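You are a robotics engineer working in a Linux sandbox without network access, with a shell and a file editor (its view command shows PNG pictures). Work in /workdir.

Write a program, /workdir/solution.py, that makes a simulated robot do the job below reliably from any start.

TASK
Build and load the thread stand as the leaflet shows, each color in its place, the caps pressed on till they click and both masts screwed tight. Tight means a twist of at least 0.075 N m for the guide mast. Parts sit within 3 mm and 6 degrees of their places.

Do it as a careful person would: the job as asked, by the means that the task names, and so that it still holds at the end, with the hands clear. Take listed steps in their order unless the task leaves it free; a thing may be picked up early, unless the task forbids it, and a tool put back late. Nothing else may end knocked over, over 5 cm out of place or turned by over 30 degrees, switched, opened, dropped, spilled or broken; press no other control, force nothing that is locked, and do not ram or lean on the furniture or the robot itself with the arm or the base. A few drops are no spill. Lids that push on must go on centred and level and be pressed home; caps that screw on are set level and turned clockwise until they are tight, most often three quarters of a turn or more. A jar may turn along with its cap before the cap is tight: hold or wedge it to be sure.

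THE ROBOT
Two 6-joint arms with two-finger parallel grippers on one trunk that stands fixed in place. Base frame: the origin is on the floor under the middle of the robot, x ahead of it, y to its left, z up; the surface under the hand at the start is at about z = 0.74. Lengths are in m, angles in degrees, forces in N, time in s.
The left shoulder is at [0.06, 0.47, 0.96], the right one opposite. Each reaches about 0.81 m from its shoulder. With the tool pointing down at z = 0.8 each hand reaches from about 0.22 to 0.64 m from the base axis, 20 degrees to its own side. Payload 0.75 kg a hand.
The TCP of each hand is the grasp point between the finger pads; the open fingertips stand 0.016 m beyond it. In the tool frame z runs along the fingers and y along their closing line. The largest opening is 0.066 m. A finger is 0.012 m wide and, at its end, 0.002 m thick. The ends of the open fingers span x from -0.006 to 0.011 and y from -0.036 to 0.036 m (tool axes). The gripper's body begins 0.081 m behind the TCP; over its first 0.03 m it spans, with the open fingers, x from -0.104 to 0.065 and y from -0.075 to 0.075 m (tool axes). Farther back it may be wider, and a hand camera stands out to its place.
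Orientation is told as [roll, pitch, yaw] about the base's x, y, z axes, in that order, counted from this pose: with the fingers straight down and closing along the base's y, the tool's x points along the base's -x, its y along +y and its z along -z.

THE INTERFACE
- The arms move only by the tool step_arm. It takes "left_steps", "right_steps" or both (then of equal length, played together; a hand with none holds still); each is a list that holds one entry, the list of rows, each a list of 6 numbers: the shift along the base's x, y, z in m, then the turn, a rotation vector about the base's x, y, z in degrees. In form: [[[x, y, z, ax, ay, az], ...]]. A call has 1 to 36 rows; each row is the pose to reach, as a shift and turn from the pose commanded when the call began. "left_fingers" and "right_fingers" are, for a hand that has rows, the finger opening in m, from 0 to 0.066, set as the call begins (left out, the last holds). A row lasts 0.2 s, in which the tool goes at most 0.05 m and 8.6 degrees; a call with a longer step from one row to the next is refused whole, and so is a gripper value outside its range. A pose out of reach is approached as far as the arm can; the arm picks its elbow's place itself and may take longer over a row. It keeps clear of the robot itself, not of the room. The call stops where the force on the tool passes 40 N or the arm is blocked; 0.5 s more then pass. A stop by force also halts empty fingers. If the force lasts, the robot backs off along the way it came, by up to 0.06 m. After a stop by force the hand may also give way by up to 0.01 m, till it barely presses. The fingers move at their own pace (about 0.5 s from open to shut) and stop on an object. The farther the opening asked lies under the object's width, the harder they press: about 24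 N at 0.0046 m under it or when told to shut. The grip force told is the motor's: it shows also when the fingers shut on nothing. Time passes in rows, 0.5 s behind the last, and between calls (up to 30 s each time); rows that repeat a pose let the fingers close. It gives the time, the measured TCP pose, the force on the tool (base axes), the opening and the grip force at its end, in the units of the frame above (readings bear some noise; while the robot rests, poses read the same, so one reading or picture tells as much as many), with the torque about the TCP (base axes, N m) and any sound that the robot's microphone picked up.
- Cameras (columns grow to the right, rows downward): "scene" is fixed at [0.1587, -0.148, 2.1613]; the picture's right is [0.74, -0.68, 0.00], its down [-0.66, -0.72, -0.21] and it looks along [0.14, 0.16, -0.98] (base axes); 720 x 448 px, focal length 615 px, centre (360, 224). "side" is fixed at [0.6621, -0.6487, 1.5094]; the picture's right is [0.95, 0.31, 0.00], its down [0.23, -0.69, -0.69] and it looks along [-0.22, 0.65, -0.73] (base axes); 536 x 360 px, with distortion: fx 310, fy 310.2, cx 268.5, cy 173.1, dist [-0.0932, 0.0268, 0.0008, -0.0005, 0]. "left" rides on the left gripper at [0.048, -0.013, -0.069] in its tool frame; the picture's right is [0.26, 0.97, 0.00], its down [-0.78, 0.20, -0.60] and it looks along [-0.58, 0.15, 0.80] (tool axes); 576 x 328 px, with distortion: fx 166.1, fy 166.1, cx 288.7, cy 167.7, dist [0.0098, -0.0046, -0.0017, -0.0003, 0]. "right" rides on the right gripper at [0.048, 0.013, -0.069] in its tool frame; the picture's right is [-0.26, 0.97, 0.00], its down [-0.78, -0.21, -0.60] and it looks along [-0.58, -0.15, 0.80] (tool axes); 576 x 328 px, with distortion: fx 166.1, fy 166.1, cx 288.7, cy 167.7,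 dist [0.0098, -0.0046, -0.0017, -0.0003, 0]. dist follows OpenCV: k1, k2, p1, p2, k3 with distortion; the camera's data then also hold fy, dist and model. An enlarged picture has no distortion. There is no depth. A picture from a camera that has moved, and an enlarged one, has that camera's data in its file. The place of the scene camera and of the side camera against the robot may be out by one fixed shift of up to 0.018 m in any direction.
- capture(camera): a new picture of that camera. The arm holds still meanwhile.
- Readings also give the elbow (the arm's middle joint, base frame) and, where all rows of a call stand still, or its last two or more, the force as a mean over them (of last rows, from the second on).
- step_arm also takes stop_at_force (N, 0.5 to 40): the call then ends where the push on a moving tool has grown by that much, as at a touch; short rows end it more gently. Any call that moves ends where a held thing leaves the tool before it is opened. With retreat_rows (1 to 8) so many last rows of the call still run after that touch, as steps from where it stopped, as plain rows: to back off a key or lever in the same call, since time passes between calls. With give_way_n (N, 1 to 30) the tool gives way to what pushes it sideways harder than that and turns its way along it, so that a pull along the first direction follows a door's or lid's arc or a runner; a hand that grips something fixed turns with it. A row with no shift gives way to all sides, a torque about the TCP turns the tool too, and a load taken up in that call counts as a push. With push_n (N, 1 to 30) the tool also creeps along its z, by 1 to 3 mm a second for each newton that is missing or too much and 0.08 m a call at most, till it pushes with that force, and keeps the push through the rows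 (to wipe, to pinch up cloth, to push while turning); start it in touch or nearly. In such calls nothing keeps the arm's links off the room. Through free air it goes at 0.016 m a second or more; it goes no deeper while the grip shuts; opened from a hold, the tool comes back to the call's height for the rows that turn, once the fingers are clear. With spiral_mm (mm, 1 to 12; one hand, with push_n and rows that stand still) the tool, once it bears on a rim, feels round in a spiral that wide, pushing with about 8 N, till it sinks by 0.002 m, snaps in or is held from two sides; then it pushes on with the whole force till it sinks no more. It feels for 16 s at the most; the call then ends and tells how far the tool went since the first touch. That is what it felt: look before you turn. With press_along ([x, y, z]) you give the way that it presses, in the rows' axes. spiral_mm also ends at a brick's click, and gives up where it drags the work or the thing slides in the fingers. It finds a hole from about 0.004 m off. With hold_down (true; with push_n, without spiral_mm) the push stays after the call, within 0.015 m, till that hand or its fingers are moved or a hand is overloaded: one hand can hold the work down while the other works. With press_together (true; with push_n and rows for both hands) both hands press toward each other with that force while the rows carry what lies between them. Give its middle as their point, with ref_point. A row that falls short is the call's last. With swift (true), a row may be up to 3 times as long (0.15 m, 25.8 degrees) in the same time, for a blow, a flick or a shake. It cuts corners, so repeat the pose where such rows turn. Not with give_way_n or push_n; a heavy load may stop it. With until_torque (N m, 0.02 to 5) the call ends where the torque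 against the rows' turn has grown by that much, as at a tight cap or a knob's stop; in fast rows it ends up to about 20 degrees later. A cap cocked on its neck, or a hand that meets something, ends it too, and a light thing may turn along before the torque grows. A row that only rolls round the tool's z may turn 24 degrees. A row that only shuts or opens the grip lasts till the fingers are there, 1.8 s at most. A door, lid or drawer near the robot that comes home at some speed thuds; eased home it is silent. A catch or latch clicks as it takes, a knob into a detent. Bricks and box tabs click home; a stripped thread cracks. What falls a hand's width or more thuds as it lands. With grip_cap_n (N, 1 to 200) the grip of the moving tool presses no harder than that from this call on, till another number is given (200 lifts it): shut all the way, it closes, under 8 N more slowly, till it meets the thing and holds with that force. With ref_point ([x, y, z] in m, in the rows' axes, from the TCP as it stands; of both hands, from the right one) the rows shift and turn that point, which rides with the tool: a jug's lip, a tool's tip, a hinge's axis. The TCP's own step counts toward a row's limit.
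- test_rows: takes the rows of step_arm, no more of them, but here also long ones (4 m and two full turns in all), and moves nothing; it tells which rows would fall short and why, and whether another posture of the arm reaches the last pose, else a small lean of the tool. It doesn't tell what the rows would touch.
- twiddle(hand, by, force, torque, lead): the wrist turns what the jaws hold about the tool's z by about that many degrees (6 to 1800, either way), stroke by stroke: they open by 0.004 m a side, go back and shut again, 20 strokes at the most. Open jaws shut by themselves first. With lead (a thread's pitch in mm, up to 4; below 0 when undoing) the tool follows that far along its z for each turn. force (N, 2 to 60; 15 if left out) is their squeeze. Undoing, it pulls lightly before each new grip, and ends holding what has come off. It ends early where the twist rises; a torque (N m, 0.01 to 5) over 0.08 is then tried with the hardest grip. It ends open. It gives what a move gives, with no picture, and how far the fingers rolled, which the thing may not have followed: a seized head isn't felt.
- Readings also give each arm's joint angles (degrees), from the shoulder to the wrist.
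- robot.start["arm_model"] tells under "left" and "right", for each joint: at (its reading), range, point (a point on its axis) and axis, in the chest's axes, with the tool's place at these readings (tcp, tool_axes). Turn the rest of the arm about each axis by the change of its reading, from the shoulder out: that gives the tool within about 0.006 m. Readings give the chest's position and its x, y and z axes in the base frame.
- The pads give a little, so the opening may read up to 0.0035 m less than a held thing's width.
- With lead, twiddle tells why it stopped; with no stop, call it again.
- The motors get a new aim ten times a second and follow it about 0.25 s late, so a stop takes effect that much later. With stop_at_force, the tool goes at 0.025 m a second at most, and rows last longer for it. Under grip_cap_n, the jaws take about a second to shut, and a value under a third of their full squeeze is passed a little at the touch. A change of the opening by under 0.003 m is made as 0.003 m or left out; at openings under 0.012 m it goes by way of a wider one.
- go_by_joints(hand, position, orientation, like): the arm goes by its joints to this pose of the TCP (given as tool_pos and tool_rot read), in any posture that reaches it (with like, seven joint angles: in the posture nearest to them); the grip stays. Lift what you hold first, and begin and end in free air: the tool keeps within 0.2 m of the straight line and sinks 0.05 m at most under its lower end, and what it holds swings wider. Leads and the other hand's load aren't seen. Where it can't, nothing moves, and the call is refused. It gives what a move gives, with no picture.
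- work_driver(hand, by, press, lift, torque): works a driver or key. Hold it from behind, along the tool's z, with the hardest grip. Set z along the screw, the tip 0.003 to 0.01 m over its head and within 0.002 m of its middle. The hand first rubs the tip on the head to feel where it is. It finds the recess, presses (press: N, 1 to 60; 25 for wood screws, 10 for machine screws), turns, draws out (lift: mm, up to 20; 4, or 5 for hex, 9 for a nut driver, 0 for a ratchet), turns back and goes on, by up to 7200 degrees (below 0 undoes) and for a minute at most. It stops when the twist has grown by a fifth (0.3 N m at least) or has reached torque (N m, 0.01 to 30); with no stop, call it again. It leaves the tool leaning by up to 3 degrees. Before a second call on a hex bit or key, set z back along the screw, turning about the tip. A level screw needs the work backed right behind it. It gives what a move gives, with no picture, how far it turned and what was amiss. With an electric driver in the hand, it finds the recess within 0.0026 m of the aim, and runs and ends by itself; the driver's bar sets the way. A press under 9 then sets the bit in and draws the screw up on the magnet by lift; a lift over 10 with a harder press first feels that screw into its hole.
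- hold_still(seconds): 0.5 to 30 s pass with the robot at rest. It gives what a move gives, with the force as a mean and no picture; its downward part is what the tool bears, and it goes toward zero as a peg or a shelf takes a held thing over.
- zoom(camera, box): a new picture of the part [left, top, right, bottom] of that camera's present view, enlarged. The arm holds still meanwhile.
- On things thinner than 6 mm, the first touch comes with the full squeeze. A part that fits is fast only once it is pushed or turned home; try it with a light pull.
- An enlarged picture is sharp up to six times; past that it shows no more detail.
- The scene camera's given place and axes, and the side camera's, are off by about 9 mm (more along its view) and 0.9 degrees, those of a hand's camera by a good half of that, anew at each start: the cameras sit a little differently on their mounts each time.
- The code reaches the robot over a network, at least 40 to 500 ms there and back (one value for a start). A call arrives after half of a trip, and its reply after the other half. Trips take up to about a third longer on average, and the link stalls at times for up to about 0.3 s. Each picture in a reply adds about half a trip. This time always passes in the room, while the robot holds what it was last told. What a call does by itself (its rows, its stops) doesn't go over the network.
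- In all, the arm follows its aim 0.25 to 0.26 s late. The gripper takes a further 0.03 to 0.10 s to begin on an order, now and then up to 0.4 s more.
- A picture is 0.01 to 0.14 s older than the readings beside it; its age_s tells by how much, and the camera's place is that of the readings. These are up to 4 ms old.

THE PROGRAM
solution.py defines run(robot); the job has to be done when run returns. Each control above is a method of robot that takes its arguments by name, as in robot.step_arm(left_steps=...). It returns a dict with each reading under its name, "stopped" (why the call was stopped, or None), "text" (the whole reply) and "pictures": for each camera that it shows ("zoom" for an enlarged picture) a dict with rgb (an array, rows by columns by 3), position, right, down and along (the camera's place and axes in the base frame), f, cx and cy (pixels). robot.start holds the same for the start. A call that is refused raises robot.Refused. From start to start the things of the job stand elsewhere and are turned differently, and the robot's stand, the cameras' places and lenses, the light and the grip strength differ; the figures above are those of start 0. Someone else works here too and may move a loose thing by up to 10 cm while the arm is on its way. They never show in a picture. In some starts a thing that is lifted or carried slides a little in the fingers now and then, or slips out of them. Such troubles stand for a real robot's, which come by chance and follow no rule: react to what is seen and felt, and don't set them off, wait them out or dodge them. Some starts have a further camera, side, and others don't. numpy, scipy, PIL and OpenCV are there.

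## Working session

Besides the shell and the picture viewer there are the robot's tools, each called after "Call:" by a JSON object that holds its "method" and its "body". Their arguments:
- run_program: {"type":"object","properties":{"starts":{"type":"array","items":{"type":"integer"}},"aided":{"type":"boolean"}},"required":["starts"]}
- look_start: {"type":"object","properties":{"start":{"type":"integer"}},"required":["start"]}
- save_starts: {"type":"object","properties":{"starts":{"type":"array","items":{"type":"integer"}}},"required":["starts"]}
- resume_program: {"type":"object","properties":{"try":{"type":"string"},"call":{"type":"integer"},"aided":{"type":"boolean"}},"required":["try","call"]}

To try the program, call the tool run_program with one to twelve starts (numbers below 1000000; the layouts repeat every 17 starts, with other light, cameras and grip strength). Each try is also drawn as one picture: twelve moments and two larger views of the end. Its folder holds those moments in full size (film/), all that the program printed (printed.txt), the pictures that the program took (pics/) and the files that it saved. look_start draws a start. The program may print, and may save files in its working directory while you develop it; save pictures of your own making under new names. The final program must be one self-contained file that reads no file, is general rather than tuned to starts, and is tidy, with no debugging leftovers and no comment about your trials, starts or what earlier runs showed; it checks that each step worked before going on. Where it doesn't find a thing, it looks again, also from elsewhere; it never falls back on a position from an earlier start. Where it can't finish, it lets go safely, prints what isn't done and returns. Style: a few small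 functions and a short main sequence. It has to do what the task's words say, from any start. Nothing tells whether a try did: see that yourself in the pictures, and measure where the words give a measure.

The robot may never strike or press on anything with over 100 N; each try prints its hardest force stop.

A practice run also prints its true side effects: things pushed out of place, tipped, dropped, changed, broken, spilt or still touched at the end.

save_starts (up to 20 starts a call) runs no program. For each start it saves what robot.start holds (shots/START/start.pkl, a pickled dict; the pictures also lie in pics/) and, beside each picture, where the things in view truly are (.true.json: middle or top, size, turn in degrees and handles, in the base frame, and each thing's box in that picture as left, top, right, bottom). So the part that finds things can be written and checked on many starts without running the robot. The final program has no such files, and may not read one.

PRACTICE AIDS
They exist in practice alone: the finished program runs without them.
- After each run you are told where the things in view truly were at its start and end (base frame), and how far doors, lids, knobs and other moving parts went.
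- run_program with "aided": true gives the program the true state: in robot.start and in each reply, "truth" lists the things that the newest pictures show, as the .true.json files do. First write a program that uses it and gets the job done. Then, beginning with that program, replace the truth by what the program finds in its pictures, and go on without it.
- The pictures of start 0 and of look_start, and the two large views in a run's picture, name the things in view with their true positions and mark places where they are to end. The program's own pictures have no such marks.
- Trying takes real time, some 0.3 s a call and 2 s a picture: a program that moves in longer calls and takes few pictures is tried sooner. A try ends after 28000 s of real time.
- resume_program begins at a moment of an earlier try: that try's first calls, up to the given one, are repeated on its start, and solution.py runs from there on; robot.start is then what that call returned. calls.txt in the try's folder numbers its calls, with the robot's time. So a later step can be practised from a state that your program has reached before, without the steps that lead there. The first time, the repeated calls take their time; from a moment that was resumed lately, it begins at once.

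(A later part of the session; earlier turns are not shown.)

Call:
{"method": "run_program", "body": {"starts": [176,177,178,179,180,181,182,183,184,185,186,187]}}

```text
start 176: the program ran to its end; ended at 232 s after 127 calls; force stops 0; side effects: none; picture: runs/051_start176/film.png
truly, at the start (base frame, m): thread stand base middle [0.471, -0.091, 0.759], turned -87.0 degrees; cone pin middle [0.443, -0.293, 0.791], turned -73.0 degrees; cone seat middle [0.333, 0.167, 0.756], turned -47.0 degrees; thread cone middle [0.715, 0.135, 0.775], turned -92.0 degrees; cone pin middle [0.458, -0.341, 0.791], turned -73.0 degrees; cone seat middle [0.314, 0.026, 0.756], turned -49.0 degrees; thread cone middle [0.565, 0.257, 0.775], turned -136.0 degrees; cone pin middle [0.472, -0.389, 0.791], turned -73.0 degrees; cone seat middle [0.489, 0.392, 0.756], turned 170.0 degrees; thread cone middle [0.352, 0.333, 0.775], turned -111.0 degrees; spool pin middle [0.403, -0.331, 0.784], turned -73.0 degrees; thread reel middle [0.634, 0.131, 0.765], turned -159.0 degrees; spool pin middle [0.417, -0.379, 0.784], turned -73.0 degrees; thread reel middle [0.357, -0.175, 0.765], turned -83.0 degrees; wound bobbin middle [0.296, -0.139, 0.746], turned -19.0 degrees; thread guide middle [0.604, -0.09, 0.756], turned -91.0 degrees
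truly, at the end (base frame, m): thread stand base middle [0.471, -0.091, 0.759], turned -87.0 degrees; cone pin middle [0.443, -0.293, 0.791], turned -73.0 degrees; cone seat middle [0.333, 0.167, 0.756], turned -47.0 degrees; thread cone middle [0.715, 0.135, 0.775], turned -92.0 degrees; cone pin middle [0.458, -0.341, 0.791], turned -73.0 degrees; cone seat middle [0.314, 0.026, 0.756], turned -49.0 degrees; thread cone middle [0.565, 0.257, 0.775], turned -136.0 degrees; cone pin middle [0.472, -0.389, 0.791], turned -73.0 degrees; cone seat middle [0.489, 0.392, 0.756], turned 170.0 degrees; thread cone middle [0.352, 0.333, 0.775], turned -111.0 degrees; spool pin middle [0.403, -0.331, 0.784], turned -73.0 degrees; thread reel middle [0.634, 0.131, 0.765], turned -159.0 degrees; spool pin middle [0.417, -0.379, 0.784], turned -73.0 degrees; thread reel middle [0.357, -0.175, 0.765], turned -83.0 degrees; wound bobbin middle [0.296, -0.139, 0.746], turned -19.0 degrees; thread guide middle [0.604, -0.09, 0.756], turned -91.0 degrees
Giving up, as the mast was not found. Not in place: guide, cap, cap, red cone, yellow cone, blue cone, seat, s
real time 508 s, cpu 129 s, calls 127

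start 177: the program ran to its end; ended at 1010 s after 522 calls; force stops 0; side effects: none; picture: runs/051_start177/film.png
truly, at the start (base frame, m): thread stand base middle [0.47, 0.038, 0.759], turned -96.0 degrees; cone pin middle [0.535, -0.167, 0.791], turned -83.0 degrees; cone seat middle [0.619, 0.351, 0.756], turned 0.0 degrees; thread cone middle [0.314, 0.063, 0.775], turned -85.0 degrees; cone pin middle [0.541, -0.217, 0.791], turned -83.0 degrees; cone seat middle [0.385, 0.331, 0.756], turned -37.0 degrees; thread cone middle [0.338, 0.203, 0.775], turned -59.0 degrees; cone pin middle [0.547, -0.267, 0.791], turned -83.0 degrees; cone seat middle [0.352, 0.477, 0.756], turned 51.0 degrees; thread cone middle [0.527, 0.265, 0.775], turned 176.0 degrees; spool pin middle [0.488, -0.198, 0.784], turned -83.0 degrees; thread reel middle [0.709, 0.215, 0.765], turned 89.0 degrees; spool pin middle [0.495, -0.248, 0.784], turned -83.0 degrees; thread reel middle [0.624, 0.242, 0.765], turned 55.0 degrees; wound bobbin middle [0.453, -0.425, 0.746], turned 140.0 degrees; thread guide middle [0.641, -0.033, 0.756], turned -100.0 degrees
truly, at the end (base frame, m): thread stand base middle [0.47, 0.038, 0.759], turned -96.0 degrees; cone pin middle [0.512, 0.104, 0.793], turned -1.0 degrees; cone seat middle [0.505, 0.034, 0.778], turned -13.0 degrees; thread cone middle [0.512, 0.104, 0.801], turned -69.0 degrees; cone pin middle [0.506, 0.034, 0.793], turned -43.0 degrees; cone seat middle [0.497, -0.035, 0.778], turned -45.0 degrees; thread cone middle [0.506, 0.033, 0.801], turned -22.0 degrees; cone pin middle [0.497, -0.035, 0.793], turned -50.0 degrees; cone seat middle [0.512, 0.104, 0.778], turned 57.0 degrees; thread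 cone middle [0.497, -0.036, 0.801], turned 80.0 degrees; spool pin middle [0.603, -0.086, 0.744], turned 157.0 degrees; thread reel middle [0.709, 0.215, 0.765], turned 89.0 degrees; spool pin middle [0.493, -0.248, 0.784], turned -83.0 degrees; thread reel middle [0.624, 0.242, 0.765], turned 55.0 degrees; wound bobbin middle [0.453, -0.425, 0.746], turned 140.0 degrees; thread guide middle [0.643, -0.036, 0.756], turned -98.0 degrees
DROP spool pin at [518.1 -40.6 928.5] call 322
Trying again, as it was dropped.
DROP guide at [642.4 -28.2 839.9] call 352
Trying again, as it was dropped.
Trying again, as no hand can bring the guide to its place.
Trying again, as no hand can bring the guide to its place.
Trying again, as no hand can bring the guide to its place.
Trying again, as no hand can bring the guide to its place.
Trying again, as no hand can bring the guide to its place.
Trying again, as no hand can bring the guide to its place.
Trying again, as no hand can bring the spool pin to its place.
Trying again, as no hand can bring the spool pin to its place.
Trying again, as no hand can bring the spool pin to its place.
Trying again, as no hand can bring the spool pin to its place.
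Giving up, as no hand can bring the spool pin to its place. Not in place: guide, cap, cap, green reel, pink re
real time 1255 s, cpu 244 s, calls 522

start 178: the program ran to its end; ended at 860 s after 387 calls; force stops 0; side effects: none; picture: runs/051_start178/film.png
truly, at the start (base frame, m): thread stand base middle [0.475, -0.112, 0.759], turned -89.0 degrees; cone pin middle [0.504, -0.313, 0.791], turned -91.0 degrees; cone seat middle [0.322, 0.061, 0.756], turned -141.0 degrees; thread cone middle [0.347, -0.083, 0.775], turned 138.0 degrees; cone pin middle [0.503, -0.363, 0.791], turned -91.0 degrees; cone seat middle [0.405, 0.36, 0.756], turned 118.0 degrees; thread cone middle [0.429, 0.118, 0.775], turned 162.0 degrees; cone pin middle [0.502, -0.413, 0.791], turned -91.0 degrees; cone seat middle [0.354, 0.14, 0.756], turned 63.0 degrees; thread cone middle [0.308, 0.265, 0.775], turned -35.0 degrees; spool pin middle [0.454, -0.337, 0.784], turned -91.0 degrees; thread reel middle [0.542, 0.247, 0.765], turned -25.0 degrees; spool pin middle [0.453, -0.387, 0.784], turned -91.0 degrees; thread reel middle [0.518, 0.093, 0.765], turned -133.0 degrees; wound bobbin middle [0.46, -0.469, 0.746], turned 147.0 degrees; thread guide middle [0.598, -0.085, 0.756], turned -92.0 degrees
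truly, at the end (base frame, m): thread stand base middle [0.475, -0.112, 0.759], turned -89.0 degrees; cone pin middle [0.509, -0.041, 0.793], turned -40.0 degrees; cone seat middle [0.511, -0.182, 0.778], turned -178.0 degrees; thread cone middle [0.347, -0.083, 0.775], turned 138.0 degrees; cone pin middle [0.51, -0.111, 0.793], turned -44.0 degrees; cone seat middle [0.499, 0.154, 0.755], turned 3.0 degrees; thread cone middle [0.429, 0.118, 0.775], turned 162.0 degrees; cone pin middle [0.511, -0.182, 0.793], turned -47.0 degrees; cone seat middle [0.51, -0.111, 0.778], turned 12.0 degrees; thread cone middle [0.308, 0.265, 0.775], turned -35.0 degrees; spool pin middle [0.454, -0.337, 0.784], turned -91.0 degrees; thread reel middle [0.542, 0.247, 0.765], turned -25.0 degrees; spool pin middle [0.453, -0.387, 0.784], turned -91.0 degrees; thread reel middle [0.518, 0.093, 0.765], turned -133.0 degrees; wound bobbin middle [0.46, -0.469, 0.746], turned 147.0 degrees; thread guide middle [0.598, -0.085, 0.756], turned -92.0 degrees
DROP seat at [425.3 339.2 865.7] call 185
Trying again, as it was dropped.
Trying again, as the fingers missed the seat.
Giving up, as the seat does not get to its place. Not in place: guide, cap, cap, red cone, yellow cone, blue c
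real time 1165 s, cpu 232 s, calls 387

start 179: the program ran to its end; ended at 2082 s after 1028 calls; force stops 0; side effects: none; picture: runs/051_start179/film.png
truly, at the start (base frame, m): thread stand base middle [0.476, -0.072, 0.759], turned -93.0 degrees; cone pin middle [0.5, -0.27, 0.791], turned -90.0 degrees; cone seat middle [0.374, 0.132, 0.756], turned 113.0 degrees; thread cone middle [0.512, 0.202, 0.775], turned 17.0 degrees; cone pin middle [0.5, -0.32, 0.791], turned -90.0 degrees; cone seat middle [0.338, 0.296, 0.756], turned 121.0 degrees; thread cone middle [0.359, 0.38, 0.775], turned 17.0 degrees; cone pin middle [0.5, -0.37, 0.791], turned -90.0 degrees; cone seat middle [0.63, 0.296, 0.756], turned -163.0 degrees; thread cone middle [0.422, 0.225, 0.775], turned -41.0 degrees; spool pin middle [0.45, -0.295, 0.784], turned -90.0 degrees; thread reel middle [0.323, 0.201, 0.765], turned 3.0 degrees; spool pin middle [0.45, -0.345, 0.784], turned -90.0 degrees; thread reel middle [0.45, 0.314, 0.765], turned 121.0 degrees; wound bobbin middle [0.334, -0.292, 0.746], turned 152.0 degrees; thread guide middle [0.62, -0.111, 0.756], turned -94.0 degrees
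truly, at the end (base frame, m): thread stand base middle [0.47, -0.072, 0.759], turned -93.0 degrees; cone pin middle [0.509, -0.004, 0.793], turned -46.0 degrees; cone seat middle [0.502, -0.143, 0.778], turned 67.0 degrees; thread cone middle [0.509, -0.005, 0.801], turned 43.0 degrees; cone pin middle [0.505, -0.074, 0.793], turned -38.0 degrees; cone seat middle [0.509, -0.004, 0.778], turned 71.0 degrees; thread cone middle [0.506, -0.074, 0.801], turned -26.0 degrees; cone pin middle [0.501, -0.143, 0.793], turned -53.0 degrees; cone seat middle [0.505, -0.074, 0.778], turned 166.0 degrees; thread cone middle [0.502, -0.144, 0.801], turned -90.0 degrees; thread reel middle [0.439, 0.0, 0.787], turned 0.0 degrees; spool pin middle [0.431, -0.14, 0.786], turned -75.0 degrees; thread reel middle [0.432, -0.14, 0.787], turned 74.0 degrees; wound bobbin middle [0.435, -0.07, 0.768], turned 89.0 degrees; thread guide middle [0.582, -0.088, 0.744], turned -95.0 degrees; spool cap middle [0.439, 0.0, 0.821], turned 158.0 degrees
DROP blue cone at [424.5 210.8 868.1] call 210
Trying again, as it was dropped.
DROP green reel at [329.4 186.5 804.9] call 425
Trying again, as it was dropped.
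CK masts call 551
DROP mast at [490.8 90.4 949.7] call 582
Trying again, as it was dropped.
Trying again, as the right arm was held up (stopped in row 6 (right hand): the held thing left the tool; the c
CK guide call 924
DROP guide at [551.4 -94.6 967.6] call 933
Trying again, as it was dropped.
Trying again, as no hand can bring the guide to its place.
Trying again, as no hand can bring the guide to its place.
Trying again, as no hand can bring the guide to its place.
Trying again, as no hand can bring the guide to its place.
Trying again, as no hand can bring the guide to its place.
Giving up, as no hand can bring the guide to its place. Not in place: guide.
real time 2783 s, cpu 288 s, calls 1028

start 180: the program ran to its end; ended at 452 s after 245 calls; force stops 0; side effects: none; picture: runs/051_start180/film.png
truly, at the start (base frame, m): thread stand base middle [0.461, -0.058, 0.759], turned -91.0 degrees; cone pin middle [0.46, -0.277, 0.791], turned -87.0 degrees; cone seat middle [0.402, 0.256, 0.756], turned -147.0 degrees; thread cone middle [0.286, 0.247, 0.775], turned -158.0 degrees; cone pin middle [0.463, -0.327, 0.791], turned -87.0 degrees; cone seat middle [0.323, 0.046, 0.756], turned -130.0 degrees; thread cone middle [0.456, 0.162, 0.775], turned 139.0 degrees; cone pin middle [0.465, -0.377, 0.791], turned -87.0 degrees; cone seat middle [0.329, 0.159, 0.756], turned 105.0 degrees; thread cone middle [0.364, 0.463, 0.775], turned -177.0 degrees; spool pin middle [0.411, -0.305, 0.784], turned -87.0 degrees; thread reel middle [0.57, 0.212, 0.765], turned 13.0 degrees; spool pin middle [0.414, -0.355, 0.784], turned -87.0 degrees; thread reel middle [0.502, 0.312, 0.765], turned -127.0 degrees; wound bobbin middle [0.655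, -0.35, 0.746], turned 146.0 degrees; thread guide middle [0.605, -0.05, 0.756], turned -90.0 degrees
truly, at the end (base frame, m): thread stand base middle [0.461, -0.058, 0.759], turned -91.0 degrees; cone pin middle [0.5, 0.014, 0.793], turned -75.0 degrees; cone seat middle [0.402, 0.256, 0.756], turned -147.0 degrees; thread cone middle [0.286, 0.247, 0.775], turned -158.0 degrees; cone pin middle [0.539, -0.228, 0.744], turned 70.0 degrees; cone seat middle [0.323, 0.046, 0.756], turned -130.0 degrees; thread cone middle [0.456, 0.162, 0.775], turned 139.0 degrees; cone pin middle [0.465, -0.377, 0.791], turned -86.0 degrees; cone seat middle [0.329, 0.159, 0.756], turned 105.0 degrees; thread cone middle [0.364, 0.463, 0.775], turned -177.0 degrees; spool pin middle [0.41, -0.305, 0.784], turned -86.0 degrees; thread reel middle [0.57, 0.212, 0.765], turned 13.0 degrees; spool pin middle [0.414, -0.355, 0.784], turned -86.0 degrees; thread reel middle [0.502, 0.312, 0.765], turned -127.0 degrees; wound bobbin middle [0.655, -0.35, 0.746], turned 146.0 degrees; thread guide middle [0.429, -0.471, 0.744], turned 150.0 degrees
DROP cone pin at [461.3 -332.3 835.5] call 94
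Trying again, as it was dropped.
Trying again, as no hand can bring the cone pin to its place.
Trying again, as no hand can bring the cone pin to its place.
Trying again, as no hand can bring the cone pin to its place.
Trying again, as no hand can bring the cone pin to its place.
Trying again, as no hand can bring the cone pin to its place.
Giving up, as no hand can bring the cone pin to its place. Not in place: guide, cap, cap, red cone, yellow con
real time 676 s, cpu 123 s, calls 245

start 181: the program ran to its end; ended at 1730 s after 1015 calls; force stops 0; side effects: none; picture: runs/051_start181/film.png
truly, at the start (base frame, m): thread stand base middle [0.478, -0.012, 0.759], turned -89.0 degrees; cone pin middle [0.434, -0.219, 0.791], turned -100.0 degrees; cone seat middle [0.313, 0.318, 0.756], turned -86.0 degrees; thread cone middle [0.409, 0.382, 0.775], turned -174.0 degrees; cone pin middle [0.425, -0.268, 0.791], turned -100.0 degrees; cone seat middle [0.356, 0.081, 0.756], turned -49.0 degrees; thread cone middle [0.437, 0.205, 0.775], turned -92.0 degrees; cone pin middle [0.416, -0.317, 0.791], turned -100.0 degrees; cone seat middle [0.356, 0.205, 0.756], turned 122.0 degrees; thread cone middle [0.501, 0.315, 0.775], turned 166.0 degrees; spool pin middle [0.38, -0.234, 0.784], turned -100.0 degrees; thread reel middle [0.626, 0.375, 0.765], turned -17.0 degrees; spool pin middle [0.371, -0.284, 0.784], turned -100.0 degrees; thread reel middle [0.588, 0.483, 0.765], turned 153.0 degrees; wound bobbin middle [0.3, -0.203, 0.746], turned -169.0 degrees; thread guide middle [0.614, 0.035, 0.756], turned -94.0 degrees
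truly, at the end (base frame, m): thread stand base middle [0.474, -0.012, 0.759], turned -89.0 degrees; cone pin middle [0.507, 0.059, 0.793], turned 0.0 degrees; cone seat middle [0.508, 0.059, 0.778], turned -79.0 degrees; thread cone middle [0.508, 0.058, 0.801], turned 127.0 degrees; cone pin middle [0.509, -0.011, 0.793], turned -31.0 degrees; cone seat middle [0.51, -0.081, 0.778], turned -106.0 degrees; thread cone middle [0.511, -0.011, 0.801], turned -45.0 degrees; cone pin middle [0.51, -0.081, 0.793], turned -92.0 degrees; cone seat middle [0.509, -0.011, 0.778], turned 125.0 degrees; thread cone middle [0.51, -0.081, 0.801], turned 145.0 degrees; spool pin middle [0.437, 0.057, 0.786], turned -124.0 degrees; thread reel middle [0.438, 0.057, 0.787], turned -61.0 degrees; spool pin middle [0.44, -0.083, 0.786], turned -127.0 degrees; thread reel middle [0.441, -0.083, 0.787], turned 142.0 degrees; wound bobbin middle [0.439, -0.013, 0.768], turned 125.0 degrees; thread guide middle [0.509, -0.012, 0.927], turned -89.0 degrees
DROP seat at [348.4 83.1 788.0] call 138
Trying again, as it was dropped.
DROP red cone at [487.5 295.1 870.9] call 305
Trying again, as it was dropped.
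DROP cap at [503.3 -214.3 837.3] call 535
Trying again, as it was dropped.
CK masts call 612
CK guide call 931
DROP guide at [603.8 40.6 827.2] call 941
Trying again, as it was dropped.
real time 2590 s, cpu 299 s, calls 1015

start 182: the program ran to its end; ended at 2217 s after 1335 calls; force stops 0; side effects: none; picture: runs/051_start182/film.png
truly, at the start (base frame, m): thread stand base middle [0.476, 0.023, 0.759], turned -91.0 degrees; cone pin middle [0.503, -0.206, 0.791], turned -90.0 degrees; cone seat middle [0.626, 0.421, 0.756], turned -57.0 degrees; thread cone middle [0.339, 0.173, 0.775], turned -45.0 degrees; cone pin middle [0.503, -0.256, 0.791], turned -90.0 degrees; cone seat middle [0.315, 0.394, 0.756], turned 57.0 degrees; thread cone middle [0.404, 0.392, 0.775], turned -79.0 degrees; cone pin middle [0.503, -0.306, 0.791], turned -90.0 degrees; cone seat middle [0.616, 0.321, 0.756], turned -158.0 degrees; thread cone middle [0.354, -0.02, 0.775], turned 38.0 degrees; spool pin middle [0.453, -0.231, 0.784], turned -90.0 degrees; thread reel middle [0.307, 0.299, 0.765], turned -60.0 degrees; spool pin middle [0.453, -0.281, 0.784], turned -90.0 degrees; thread reel middle [0.694, 0.154, 0.765], turned -102.0 degrees; wound bobbin middle [0.338, -0.289, 0.746], turned -32.0 degrees; thread guide middle [0.604, -0.007, 0.756], turned -91.0 degrees
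truly, at the end (base frame, m): thread stand base middle [0.473, 0.024, 0.759], turned -91.0 degrees; cone pin middle [0.509, 0.094, 0.793], turned 104.0 degrees; cone seat middle [0.509, 0.024, 0.778], turned -48.0 degrees; thread cone middle [0.51, 0.093, 0.801], turned -46.0 degrees; cone pin middle [0.508, 0.024, 0.793], turned 3.0 degrees; cone seat middle [0.509, 0.094, 0.778], turned 55.0 degrees; thread cone middle [0.509, 0.024, 0.801], turned -64.0 degrees; cone pin middle [0.508, -0.046, 0.793], turned -91.0 degrees; cone seat middle [0.508, -0.045, 0.778], turned 149.0 degrees; thread cone middle [0.509, -0.045, 0.801], turned 29.0 degrees; spool pin middle [0.439, 0.094, 0.786], turned -46.0 degrees; thread reel middle [0.439, 0.094, 0.787], turned -78.0 degrees; spool pin middle [0.438, -0.045, 0.786], turned -75.0 degrees; thread reel middle [0.438, -0.045, 0.787], turned -110.0 degrees; wound bobbin middle [0.439, 0.025, 0.768], turned -32.0 degrees; thread guide middle [0.657, -0.097, 0.744], turned -123.0 degrees
DROP cone pin at [513.1 -14.1 867.3] call 58
Trying again, as it was dropped.
Trying again, as the cone pin does not go in.
Trying again, as the cone pin does not sit in its place.
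DROP seat at [634.4 420.9 788.9] call 368
Trying again, as it was dropped.
DROP cap at [492.2 -129.7 847.8] call 675
Trying again, as it was dropped.
DROP guide at [668.2 -77.1 850.2] call 708
Trying again, as it was dropped.
Trying again, as no hand can bring the guide to its place.
Trying again, as no hand can bring the guide to its place.
Trying again, as no hand can bring the guide to its place.
Trying again, as no hand can bring the guide to its place.
Trying again, as no hand can bring the guide to its place.
Trying again, as no hand can bring the guide to its place.
Trying again, as no hand can bring the cap to its place.
Trying again, as no hand can bring the cap to its place.
Trying again, as no hand can bring the cap to its place.
Trying again, as no hand can bring the cap to its place.
SKIP cap no hand can bring the cap to its place
CK masts call 928
CK guide call 1242
Trying again, as no hand can bring the guide to its place.
Trying again, as no hand can bring the guide to its place.
Trying again, as no hand can bring the guide to its place.
Trying again, as no hand can bring the guide to its place.
Trying again, as no hand can bring the guide to its place.
Trying again, as no hand can bring the guide to its place.
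Giving up, as no hand can bring the guide to its place. Not in place: guide.
real time 2979 s, cpu 340 s, calls 1335

start 183: the program ran to its end; ended at 1991 s after 1193 calls; force stops 0; side effects: none; picture: runs/051_start183/film.png
truly, at the start (base frame, m): thread stand base middle [0.519, -0.019, 0.759], turned -91.0 degrees; cone pin middle [0.446, -0.289, 0.791], turned -99.0 degrees; cone seat middle [0.378, 0.105, 0.756], turned -80.0 degrees; thread cone middle [0.537, 0.362, 0.775], turned 11.0 degrees; cone pin middle [0.438, -0.338, 0.791], turned -99.0 degrees; cone seat middle [0.376, 0.35, 0.756], turned -9.0 degrees; thread cone middle [0.358, 0.268, 0.775], turned 167.0 degrees; cone pin middle [0.43, -0.388, 0.791], turned -99.0 degrees; cone seat middle [0.439, 0.219, 0.756], turned 163.0 degrees; thread cone middle [0.363, -0.017, 0.775], turned 65.0 degrees; spool pin middle [0.393, -0.306, 0.784], turned -99.0 degrees; thread reel middle [0.681, 0.153, 0.765], turned 76.0 degrees; spool pin middle [0.385, -0.355, 0.784], turned -99.0 degrees; thread reel middle [0.599, 0.224, 0.765], turned 152.0 degrees; wound bobbin middle [0.398, -0.489, 0.746], turned 124.0 degrees; thread guide middle [0.647, -0.118, 0.756], turned -86.0 degrees
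truly, at the end (base frame, m): thread stand base middle [0.516, -0.019, 0.759], turned -92.0 degrees; cone pin middle [0.554, 0.05, 0.793], turned -82.0 degrees; cone seat middle [0.55, -0.09, 0.778], turned -96.0 degrees; thread cone middle [0.554, 0.049, 0.801], turned 10.0 degrees; cone pin middle [0.551, -0.02, 0.793], turned -3.0 degrees; cone seat middle [0.554, 0.05, 0.778], turned -13.0 degrees; thread cone middle [0.552, -0.021, 0.801], turned -160.0 degrees; cone pin middle [0.549, -0.09, 0.793], turned -109.0 degrees; cone seat middle [0.551, -0.02, 0.778], turned -127.0 degrees; thread cone middle [0.55, -0.09, 0.801], turned 8.0 degrees; spool pin middle [0.484, 0.052, 0.786], turned 140.0 degrees; thread reel middle [0.484, 0.052, 0.787], turned 98.0 degrees; spool pin middle [0.479, -0.088, 0.786], turned -85.0 degrees; thread reel middle [0.48, -0.088, 0.787], turned 157.0 degrees; wound bobbin middle [0.482, -0.018, 0.768], turned 168.0 degrees; thread guide middle [0.551, -0.02, 0.927], turned -92.0 degrees
DROP cone pin at [518.8 -172.4 883.1] call 60
Trying again, as it was dropped.
Trying again, as the cone pin does not sit in its place.
DROP seat at [375.5 355.2 794.5] call 313
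Trying again, as it was dropped.
DROP blue cone at [395.9 -19.5 876.7] call 376
Trying again, as it was dropped.
DROP spool pin at [416.1 -280.8 850.1] call 485
Trying again, as it was dropped.
Trying again, as the spool pin is not where it was.
CK masts call 808
Trying again, as the right arm was held up (stopped in row 9 (right hand): the held thing left the tool; the c
CK guide call 1166
real time 2763 s, cpu 340 s, calls 1193

start 184: the program ran to its end; ended at 1893 s after 995 calls; force stops 0; side effects: none; picture: runs/051_start184/film.png
truly, at the start (base frame, m): thread stand base middle [0.509, -0.17, 0.759], turned -86.0 degrees; cone pin middle [0.55, -0.37, 0.791], turned -90.0 degrees; cone seat middle [0.515, 0.088, 0.756], turned -167.0 degrees; thread cone middle [0.579, 0.201, 0.775], turned 46.0 degrees; cone pin middle [0.55, -0.42, 0.791], turned -90.0 degrees; cone seat middle [0.382, 0.015, 0.756], turned 73.0 degrees; thread cone middle [0.622, 0.125, 0.775], turned 114.0 degrees; cone pin middle [0.55, -0.47, 0.791], turned -90.0 degrees; cone seat middle [0.402, 0.134, 0.756], turned 57.0 degrees; thread cone middle [0.397, 0.288, 0.775], turned -129.0 degrees; spool pin middle [0.5, -0.395, 0.784], turned -90.0 degrees; thread reel middle [0.618, 0.021, 0.765], turned 77.0 degrees; spool pin middle [0.5, -0.445, 0.784], turned -90.0 degrees; thread reel middle [0.421, 0.205, 0.765], turned 20.0 degrees; wound bobbin middle [0.648, -0.374, 0.746], turned -146.0 degrees; thread guide middle [0.697, -0.132, 0.756], turned -99.0 degrees
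truly, at the end (base frame, m): thread stand base middle [0.499, -0.171, 0.759], turned -83.0 degrees; cone pin middle [0.525, -0.097, 0.793], turned -38.0 degrees; cone seat middle [0.534, -0.166, 0.778], turned 167.0 degrees; thread cone middle [0.524, -0.097, 0.801], turned 43.0 degrees; cone pin middle [0.534, -0.166, 0.793], turned -43.0 degrees; cone seat middle [0.542, -0.235, 0.778], turned 43.0 degrees; thread cone middle [0.535, -0.166, 0.801], turned 122.0 degrees; cone pin middle [0.542, -0.236, 0.793], turned -49.0 degrees; cone seat middle [0.525, -0.097, 0.778], turned 3.0 degrees; thread cone middle [0.543, -0.235, 0.801], turned -175.0 degrees; spool pin middle [0.456, -0.105, 0.786], turned 128.0 degrees; thread reel middle [0.456, -0.105, 0.787], turned 53.0 degrees; spool pin middle [0.473, -0.245, 0.786], turned -63.0 degrees; thread reel middle [0.473, -0.244, 0.787], turned 19.0 degrees; wound bobbin middle [0.464, -0.175, 0.768], turned -140.0 degrees; thread guide middle [0.533, -0.166, 0.927], turned -83.0 degrees
DROP yellow cone at [452.2 -89.2 864.9] call 265
Trying again, as it was dropped.
DROP spool pin at [469.9 -103.2 875.5] call 348
Trying again, as it was dropped.
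CK masts call 593
DROP mast at [542.6 -607.6 882.8] call 774
Trying again, as it was dropped.
CK guide call 944
DROP guide at [693.0 -138.8 800.2] call 953
Trying again, as it was dropped.
real time 2806 s, cpu 268 s, calls 995

start 185: the program ran to its end; ended at 1839 s after 941 calls; force stops 0; side effects: none; picture: runs/051_start185/film.png
truly, at the start (base frame, m): thread stand base middle [0.465, -0.05, 0.759], turned -90.0 degrees; cone pin middle [0.495, -0.315, 0.791], turned -84.0 degrees; cone seat middle [0.663, 0.146, 0.756], turned -21.0 degrees; thread cone middle [0.419, 0.313, 0.775], turned 33.0 degrees; cone pin middle [0.5, -0.365, 0.791], turned -84.0 degrees; cone seat middle [0.516, 0.177, 0.756], turned -7.0 degrees; thread cone middle [0.342, 0.018, 0.775], turned 86.0 degrees; cone pin middle [0.505, -0.415, 0.791], turned -84.0 degrees; cone seat middle [0.669, 0.24, 0.756], turned -171.0 degrees; thread cone middle [0.534, 0.254, 0.775], turned 168.0 degrees; spool pin middle [0.447, -0.345, 0.784], turned -84.0 degrees; thread reel middle [0.458, 0.412, 0.765], turned 109.0 degrees; spool pin middle [0.452, -0.395, 0.784], turned -84.0 degrees; thread reel middle [0.324, 0.264, 0.765], turned 164.0 degrees; wound bobbin middle [0.35, -0.122, 0.746], turned -161.0 degrees; thread guide middle [0.621, -0.044, 0.756], turned -92.0 degrees
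truly, at the end (base frame, m): thread stand base middle [0.464, -0.05, 0.759], turned -89.0 degrees; cone pin middle [0.498, 0.02, 0.793], turned 3.0 degrees; cone seat middle [0.499, -0.049, 0.778], turned -6.0 degrees; thread cone middle [0.499, 0.02, 0.801], turned 34.0 degrees; cone pin middle [0.499, -0.049, 0.793], turned -41.0 degrees; cone seat middle [0.5, -0.119, 0.778], turned -72.0 degrees; thread cone middle [0.499, -0.049, 0.801], turned 88.0 degrees; cone pin middle [0.5, -0.119, 0.793], turned -34.0 degrees; cone seat middle [0.499, 0.02, 0.778], turned 161.0 degrees; thread cone middle [0.5, -0.119, 0.801], turned 161.0 degrees; spool pin middle [0.429, 0.02, 0.786], turned -14.0 degrees; thread reel middle [0.429, 0.02, 0.787], turned 70.0 degrees; spool pin middle [0.43, -0.12, 0.786], turned -52.0 degrees; thread reel middle [0.43, -0.12, 0.787], turned -27.0 degrees; wound bobbin middle [0.429, -0.05, 0.768], turned -154.0 degrees; thread guide middle [0.547, -0.044, 0.744], turned -89.0 degrees
DROP red cone at [435.4 294.9 844.7] call 286
Trying again, as it was dropped.
DROP pink reel at [345.4 257.2 874.0] call 402
Trying again, as it was dropped.
DROP cap at [375.7 -277.8 818.9] call 539
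Trying again, as it was dropped.
CK masts call 613
CK guide call 923
DROP guide at [596.7 -38.1 925.9] call 932
Trying again, as it was dropped.
Giving up, as not all has stayed in its place. Not in place: guide.
real time 2748 s, cpu 265 s, calls 941

start 186: the program ran to its end; ended at 2643 s after 1636 calls; force stops 0; side effects: none; picture: runs/051_start186/film.png
truly, at the start (base frame, m): thread stand base middle [0.525, -0.12, 0.759], turned -91.0 degrees; cone pin middle [0.553, -0.352, 0.791], turned -84.0 degrees; cone seat middle [0.384, 0.344, 0.756], turned -126.0 degrees; thread cone middle [0.583, 0.13, 0.775], turned -82.0 degrees; cone pin middle [0.559, -0.401, 0.791], turned -84.0 degrees; cone seat middle [0.335, 0.127, 0.756], turned 81.0 degrees; thread cone middle [0.513, 0.204, 0.775], turned 149.0 degrees; cone pin middle [0.564, -0.451, 0.791], turned -84.0 degrees; cone seat middle [0.428, 0.192, 0.756], turned 44.0 degrees; thread cone middle [0.405, 0.08, 0.775], turned 159.0 degrees; spool pin middle [0.506, -0.382, 0.784], turned -84.0 degrees; thread reel middle [0.558, 0.327, 0.765], turned -50.0 degrees; spool pin middle [0.512, -0.432, 0.784], turned -84.0 degrees; thread reel middle [0.398, -0.167, 0.765], turned 79.0 degrees; wound bobbin middle [0.419, -0.438, 0.746], turned -112.0 degrees; thread guide middle [0.66, -0.068, 0.756], turned -86.0 degrees
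truly, at the end (base frame, m): thread stand base middle [0.518, -0.111, 0.759], turned -87.0 degrees; cone pin middle [0.55, -0.04, 0.793], turned -44.0 degrees; cone seat middle [0.55, -0.04, 0.778], turned -177.0 degrees; thread cone middle [0.55, -0.041, 0.801], turned -117.0 degrees; cone pin middle [0.553, -0.109, 0.793], turned -17.0 degrees; cone seat middle [0.556, -0.179, 0.778], turned 48.0 degrees; thread cone middle [0.554, -0.11, 0.801], turned 157.0 degrees; cone pin middle [0.556, -0.179, 0.793], turned -42.0 degrees; cone seat middle [0.554, -0.109, 0.778], turned 42.0 degrees; thread cone middle [0.557, -0.18, 0.801], turned -20.0 degrees; spool pin middle [0.48, -0.043, 0.786], turned -12.0 degrees; thread reel middle [0.48, -0.043, 0.787], turned -45.0 degrees; spool pin middle [0.486, -0.182, 0.786], turned -73.0 degrees; thread reel middle [0.487, -0.183, 0.787], turned 72.0 degrees; wound bobbin middle [0.483, -0.112, 0.768], turned -140.0 degrees; thread guide middle [0.706, -0.059, 0.758], turned -65.0 degrees
DROP blue cone at [436.2 45.4 873.2] call 231
Trying again, as it was dropped.
DROP cap at [448.7 -228.8 860.8] call 495
Trying again, as it was dropped.
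CK masts call 606
DROP mast at [527.0 109.4 883.0] call 633
Trying again, as it was dropped.
CK guide call 1070
DROP guide at [660.2 -77.9 970.7] call 1079
Trying again, as it was dropped.
Trying again, as the fingers missed the guide.
Trying again, as the guide was not found.
Trying again, as the guide was not found.
Trying again, as the guide was not found.
Trying again, as the guide was not found.
Giving up, as the guide was not found. Not in place: guide.
real time 3649 s, cpu 632 s, calls 1636

start 187: the program ran to its end; ended at 2043 s after 971 calls; force stops 0; side effects: none; picture: runs/051_start187/film.png
truly, at the start (base frame, m): thread stand base middle [0.468, 0.061, 0.759], turned -84.0 degrees; cone pin middle [0.533, -0.159, 0.791], turned -104.0 degrees; cone seat middle [0.414, 0.306, 0.756], turned 6.0 degrees; thread cone middle [0.564, 0.338, 0.775], turned 146.0 degrees; cone pin middle [0.521, -0.208, 0.791], turned -104.0 degrees; cone seat middle [0.321, 0.059, 0.756], turned 83.0 degrees; thread cone middle [0.699, 0.26, 0.775], turned -1.0 degrees; cone pin middle [0.508, -0.256, 0.791], turned -104.0 degrees; cone seat middle [0.337, 0.381, 0.756], turned 1.0 degrees; thread cone middle [0.427, 0.394, 0.775], turned 168.0 degrees; spool pin middle [0.478, -0.171, 0.784], turned -104.0 degrees; thread reel middle [0.465, 0.493, 0.765], turned 62.0 degrees; spool pin middle [0.466, -0.22, 0.784], turned -104.0 degrees; thread reel middle [0.348, 0.48, 0.765], turned -20.0 degrees; wound bobbin middle [0.483, -0.37, 0.746], turned 80.0 degrees; thread guide middle [0.64, 0.045, 0.756], turned -89.0 degrees
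truly, at the end (base frame, m): thread stand base middle [0.462, 0.061, 0.759], turned -83.0 degrees; cone pin middle [0.489, 0.135, 0.793], turned -38.0 degrees; cone seat middle [0.497, 0.065, 0.778], turned 52.0 degrees; thread cone middle [0.489, 0.135, 0.801], turned 120.0 degrees; cone pin middle [0.497, 0.065, 0.793], turned -128.0 degrees; cone seat middle [0.506, -0.004, 0.778], turned 65.0 degrees; thread cone middle [0.497, 0.064, 0.801], turned -47.0 degrees; cone pin middle [0.506, -0.004, 0.793], turned -99.0 degrees; cone seat middle [0.489, 0.135, 0.778], turned -55.0 degrees; thread cone middle [0.506, -0.004, 0.801], turned -75.0 degrees; spool pin middle [0.419, 0.125, 0.786], turned -8.0 degrees; thread reel middle [0.419, 0.125, 0.787], turned -16.0 degrees; spool pin middle [0.437, -0.013, 0.786], turned -132.0 degrees; thread reel middle [0.437, -0.013, 0.787], turned -51.0 degrees; wound bobbin middle [0.428, 0.056, 0.768], turned 125.0 degrees; thread guide middle [0.497, 0.065, 0.927], turned -83.0 degrees
Trying again, as the seat is not where it was.
DROP seat at [421.3 299.6 849.2] call 202
Trying again, as it was dropped.
DROP blue cone at [443.5 382.2 872.7] call 259
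Trying again, as it was dropped.
DROP green reel at [487.0 279.0 844.8] call 463
Trying again, as it was dropped.
DROP bobbin at [530.6 -255.2 904.1] call 580
Trying again, as it was dropped.
CK masts call 636
CK guide call 946
real time 2907 s, cpu 259 s, calls 971
```

```bash
cd /workdir; grep -v "TEXT" runs/051_start176/trace.txt | cut -c1-150 | head -120
```

```text
#11 scan base |129,69,69,68,66
   see 1 #11 s base n429 sh 0.83 sur 1.1 d[0.3 0.1 12.7] r[0.4 -0.8 0.1]
#11 scan leaflet |121,105,102,103,101
   see 2 #11 s leaflet n370 sh 0.81 sur 4.7 d[-1.1 -1.4 -17.9] r[0.3 0.8 -0.0]
#11 scan guide |140,108,100,88,99
   see 3 #11 s guide n257 sh 0.98 sur 2.2 d[-0.0 0.2 7.0] r[-0.1 1.5 -0.2]
#11 scan block |105,52,66,68,59
   see 4 #11 s block n176 sh 0.85 sur 1.2 d[0.0 -0.1 0.5] r[-0.3 -0.6 1.5]
#11 scan cap |127,127,97,73,67,73,74
   see 5 #11 s cap n79 sh 0.79 sur 0.4 d[0.2 0.4 -0.9] r[0.2 -0.2 0.0]
   see 6 #11 s cap n83 sh 0.74 sur 0.8 d[0.1 0.2 0.2] r[-0.1 -0.7 0.0]
#11 scan cone |139,131,127,91,90,83,84,85,67
   see 7 #11 s cone n122 sh 0.80 sur 0.6 d[0.3 0.0 2.0] r[0.1 -0.5 -0.0]
   see 8 #11 s cone n142 sh 0.75 sur 0.7 d[0.9 -0.4 2.7] r[0.2 -0.1 -0.0]
   see 9 #11 s cone n153 sh 0.75 sur 1.5 d[-0.3 0.6 -4.9] r[0.9 0.3 0.0]
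#11 scan seat |133,131,126,78,72,67,63,66,44
   see 10 #11 s seat n106 sh 0.85 sur 0.5 d[0.3 0.1 1.4] r[0.4 0.1 0.0]
   see 11 #11 s seat n106 sh 0.81 sur 0.6 d[0.3 -0.3 2.0] r[0.2 -0.3 0.0]
   see 12 #11 s seat n106 sh 0.77 sur 0.3 d[0.4 0.1 0.3] r[0.2 0.1 -0.0]
#11 scan reel |143,122,72,53,52,53,45
   see 13 #11 s reel n98 sh 0.91 sur 2.8 d[-0.9 0.6 5.0] r[1.4 2.2 -0.0]
   see 14 #11 s reel n119 sh 0.73 sur 0.5 d[0.3 0.0 0.8] r[-0.1 -0.4 0.0]
#11 scan mast |101,101,71,70,70,69,71
#11 scan bobbin |139,91,84,71,64
   see 15 #11 s bobbin n70 sh 0.84 sur 0.7 d[0.7 0.4 2.7] r[-0.1 -0.4 0.0]
#11 scan mast |102,87,71,71,69,69,70
   see 16 #11 s mast n148 sh 0.51 sur 2.1 d[4.0 -2.1 0.5] r[-1.4 -1.8 -0.0]
#11 scan mast |87,71,70,69,71
   see 17 #13 r finger n82 sh 0.99 sur 1.9 d[0.2 4.3 0.1] r[0.2 0.1 -0.7]
   see 18 #14 r base n251 sh 0.84 sur 0.9 d[-7.9 3.7 2.8] r[-0.4 -1.2 0.5]
   see 19 #16 r base n260 sh 0.78 sur 0.8 d[1.3 1.6 1.3] r[0.3 -0.6 0.3]
   see 20 #18 r base n267 sh 0.76 sur 0.5 d[0.2 1.1 0.0] r[-0.0 0.2 -0.1]
   see 21 #21 l finger n86 sh 1.00 sur 1.3 d[5.9 -1.6 -2.1] r[0.0 0.1 0.0]
   see 22 #22 l base n284 sh 0.84 sur 1.8 d[-3.7 3.4 -2.1] r[2.5 -3.3 -2.1]
   see 23 #24 l base n243 sh 0.77 sur 0.5 d[-0.5 -1.2 -0.3] r[-0.1 0.0 -0.0]
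   see 24 #26 l base n264 sh 0.83 sur 0.9 d[-0.7 0.3 0.4] r[-0.0 0.3 -0.0]
   see 25 #29 r base n285 sh 0.79 sur 0.4 d[-0.1 0.1 0.1] r[0.1 -0.1 0.1]
   see 26 #31 r block n170 sh 0.63 sur 2.6 d[1.2 1.2 -3.2] r[-0.0 -0.3 0.2]
   see 27 #33 r mast n210 sh 0.78 sur 1.3 d[1.7 0.3 -1.5] r[1.2 0.2 -0.1]
#43 scan mast |49,40,40,41,38,65,53,53,53,63
#43 scan mast |49,40,40,41,38,65,53,53,53,63
#43 scan mast |49,40,40,41,38,65,53,53,53,63
#53 scan mast |50,51,45,46,48,77,72,74,73,67
#53 scan mast |50,51,45,46,48,77,72,74,73,67
#53 scan mast |50,51,45,46,48,77,72,74,73,67
#63 scan mast |42,51,47,41,43,68,68,68,61,70
#63 scan mast |42,51,47,41,43,68,68,68,61,70
#63 scan mast |42,51,47,41,43,68,68,68,61,70
#74 scan mast |52,50,42,56,39,72,73,72,63,69
#74 scan mast |52,50,42,56,39,72,73,72,63,69
#74 scan mast |52,50,42,56,39,72,73,72,63,69
#84 scan mast |40,41,41,39,38,55,63,60,61,50
#84 scan mast |40,41,41,39,38,55,63,60,61,50
#84 scan mast |40,41,41,39,38,55,63,60,61,50
#95 scan mast |37,36,34,34,34,53,53,44,57,52
#95 scan mast |37,36,34,34,34,53,53,44,57,52
#95 scan mast |37,36,34,34,34,53,53,44,57,52
#105 scan mast |41,38,37,35,34,53,53,51,64,61
#105 scan mast |41,38,37,35,34,53,53,51,64,61
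#105 scan mast |41,38,37,35,34,53,53,51,64,61
#116 scan mast |45,39,39,39,38,65,65,64,66,62
#116 scan mast |45,39,39,39,38,65,65,64,66,62
#116 scan mast |45,39,39,39,38,65,65,64,66,62
#126 scan mast |39,40,39,62,60,60,51,57
#126 scan mast |39,40,39,62,60,60,51,57
#126 scan mast |39,40,39,62,60,60,51,57
Giving up, as the mast was not found. Not in place: guide, cap, cap, red cone, yellow cone, blue cone, seat, seat, seat, green reel, pink reel, mast, 
```

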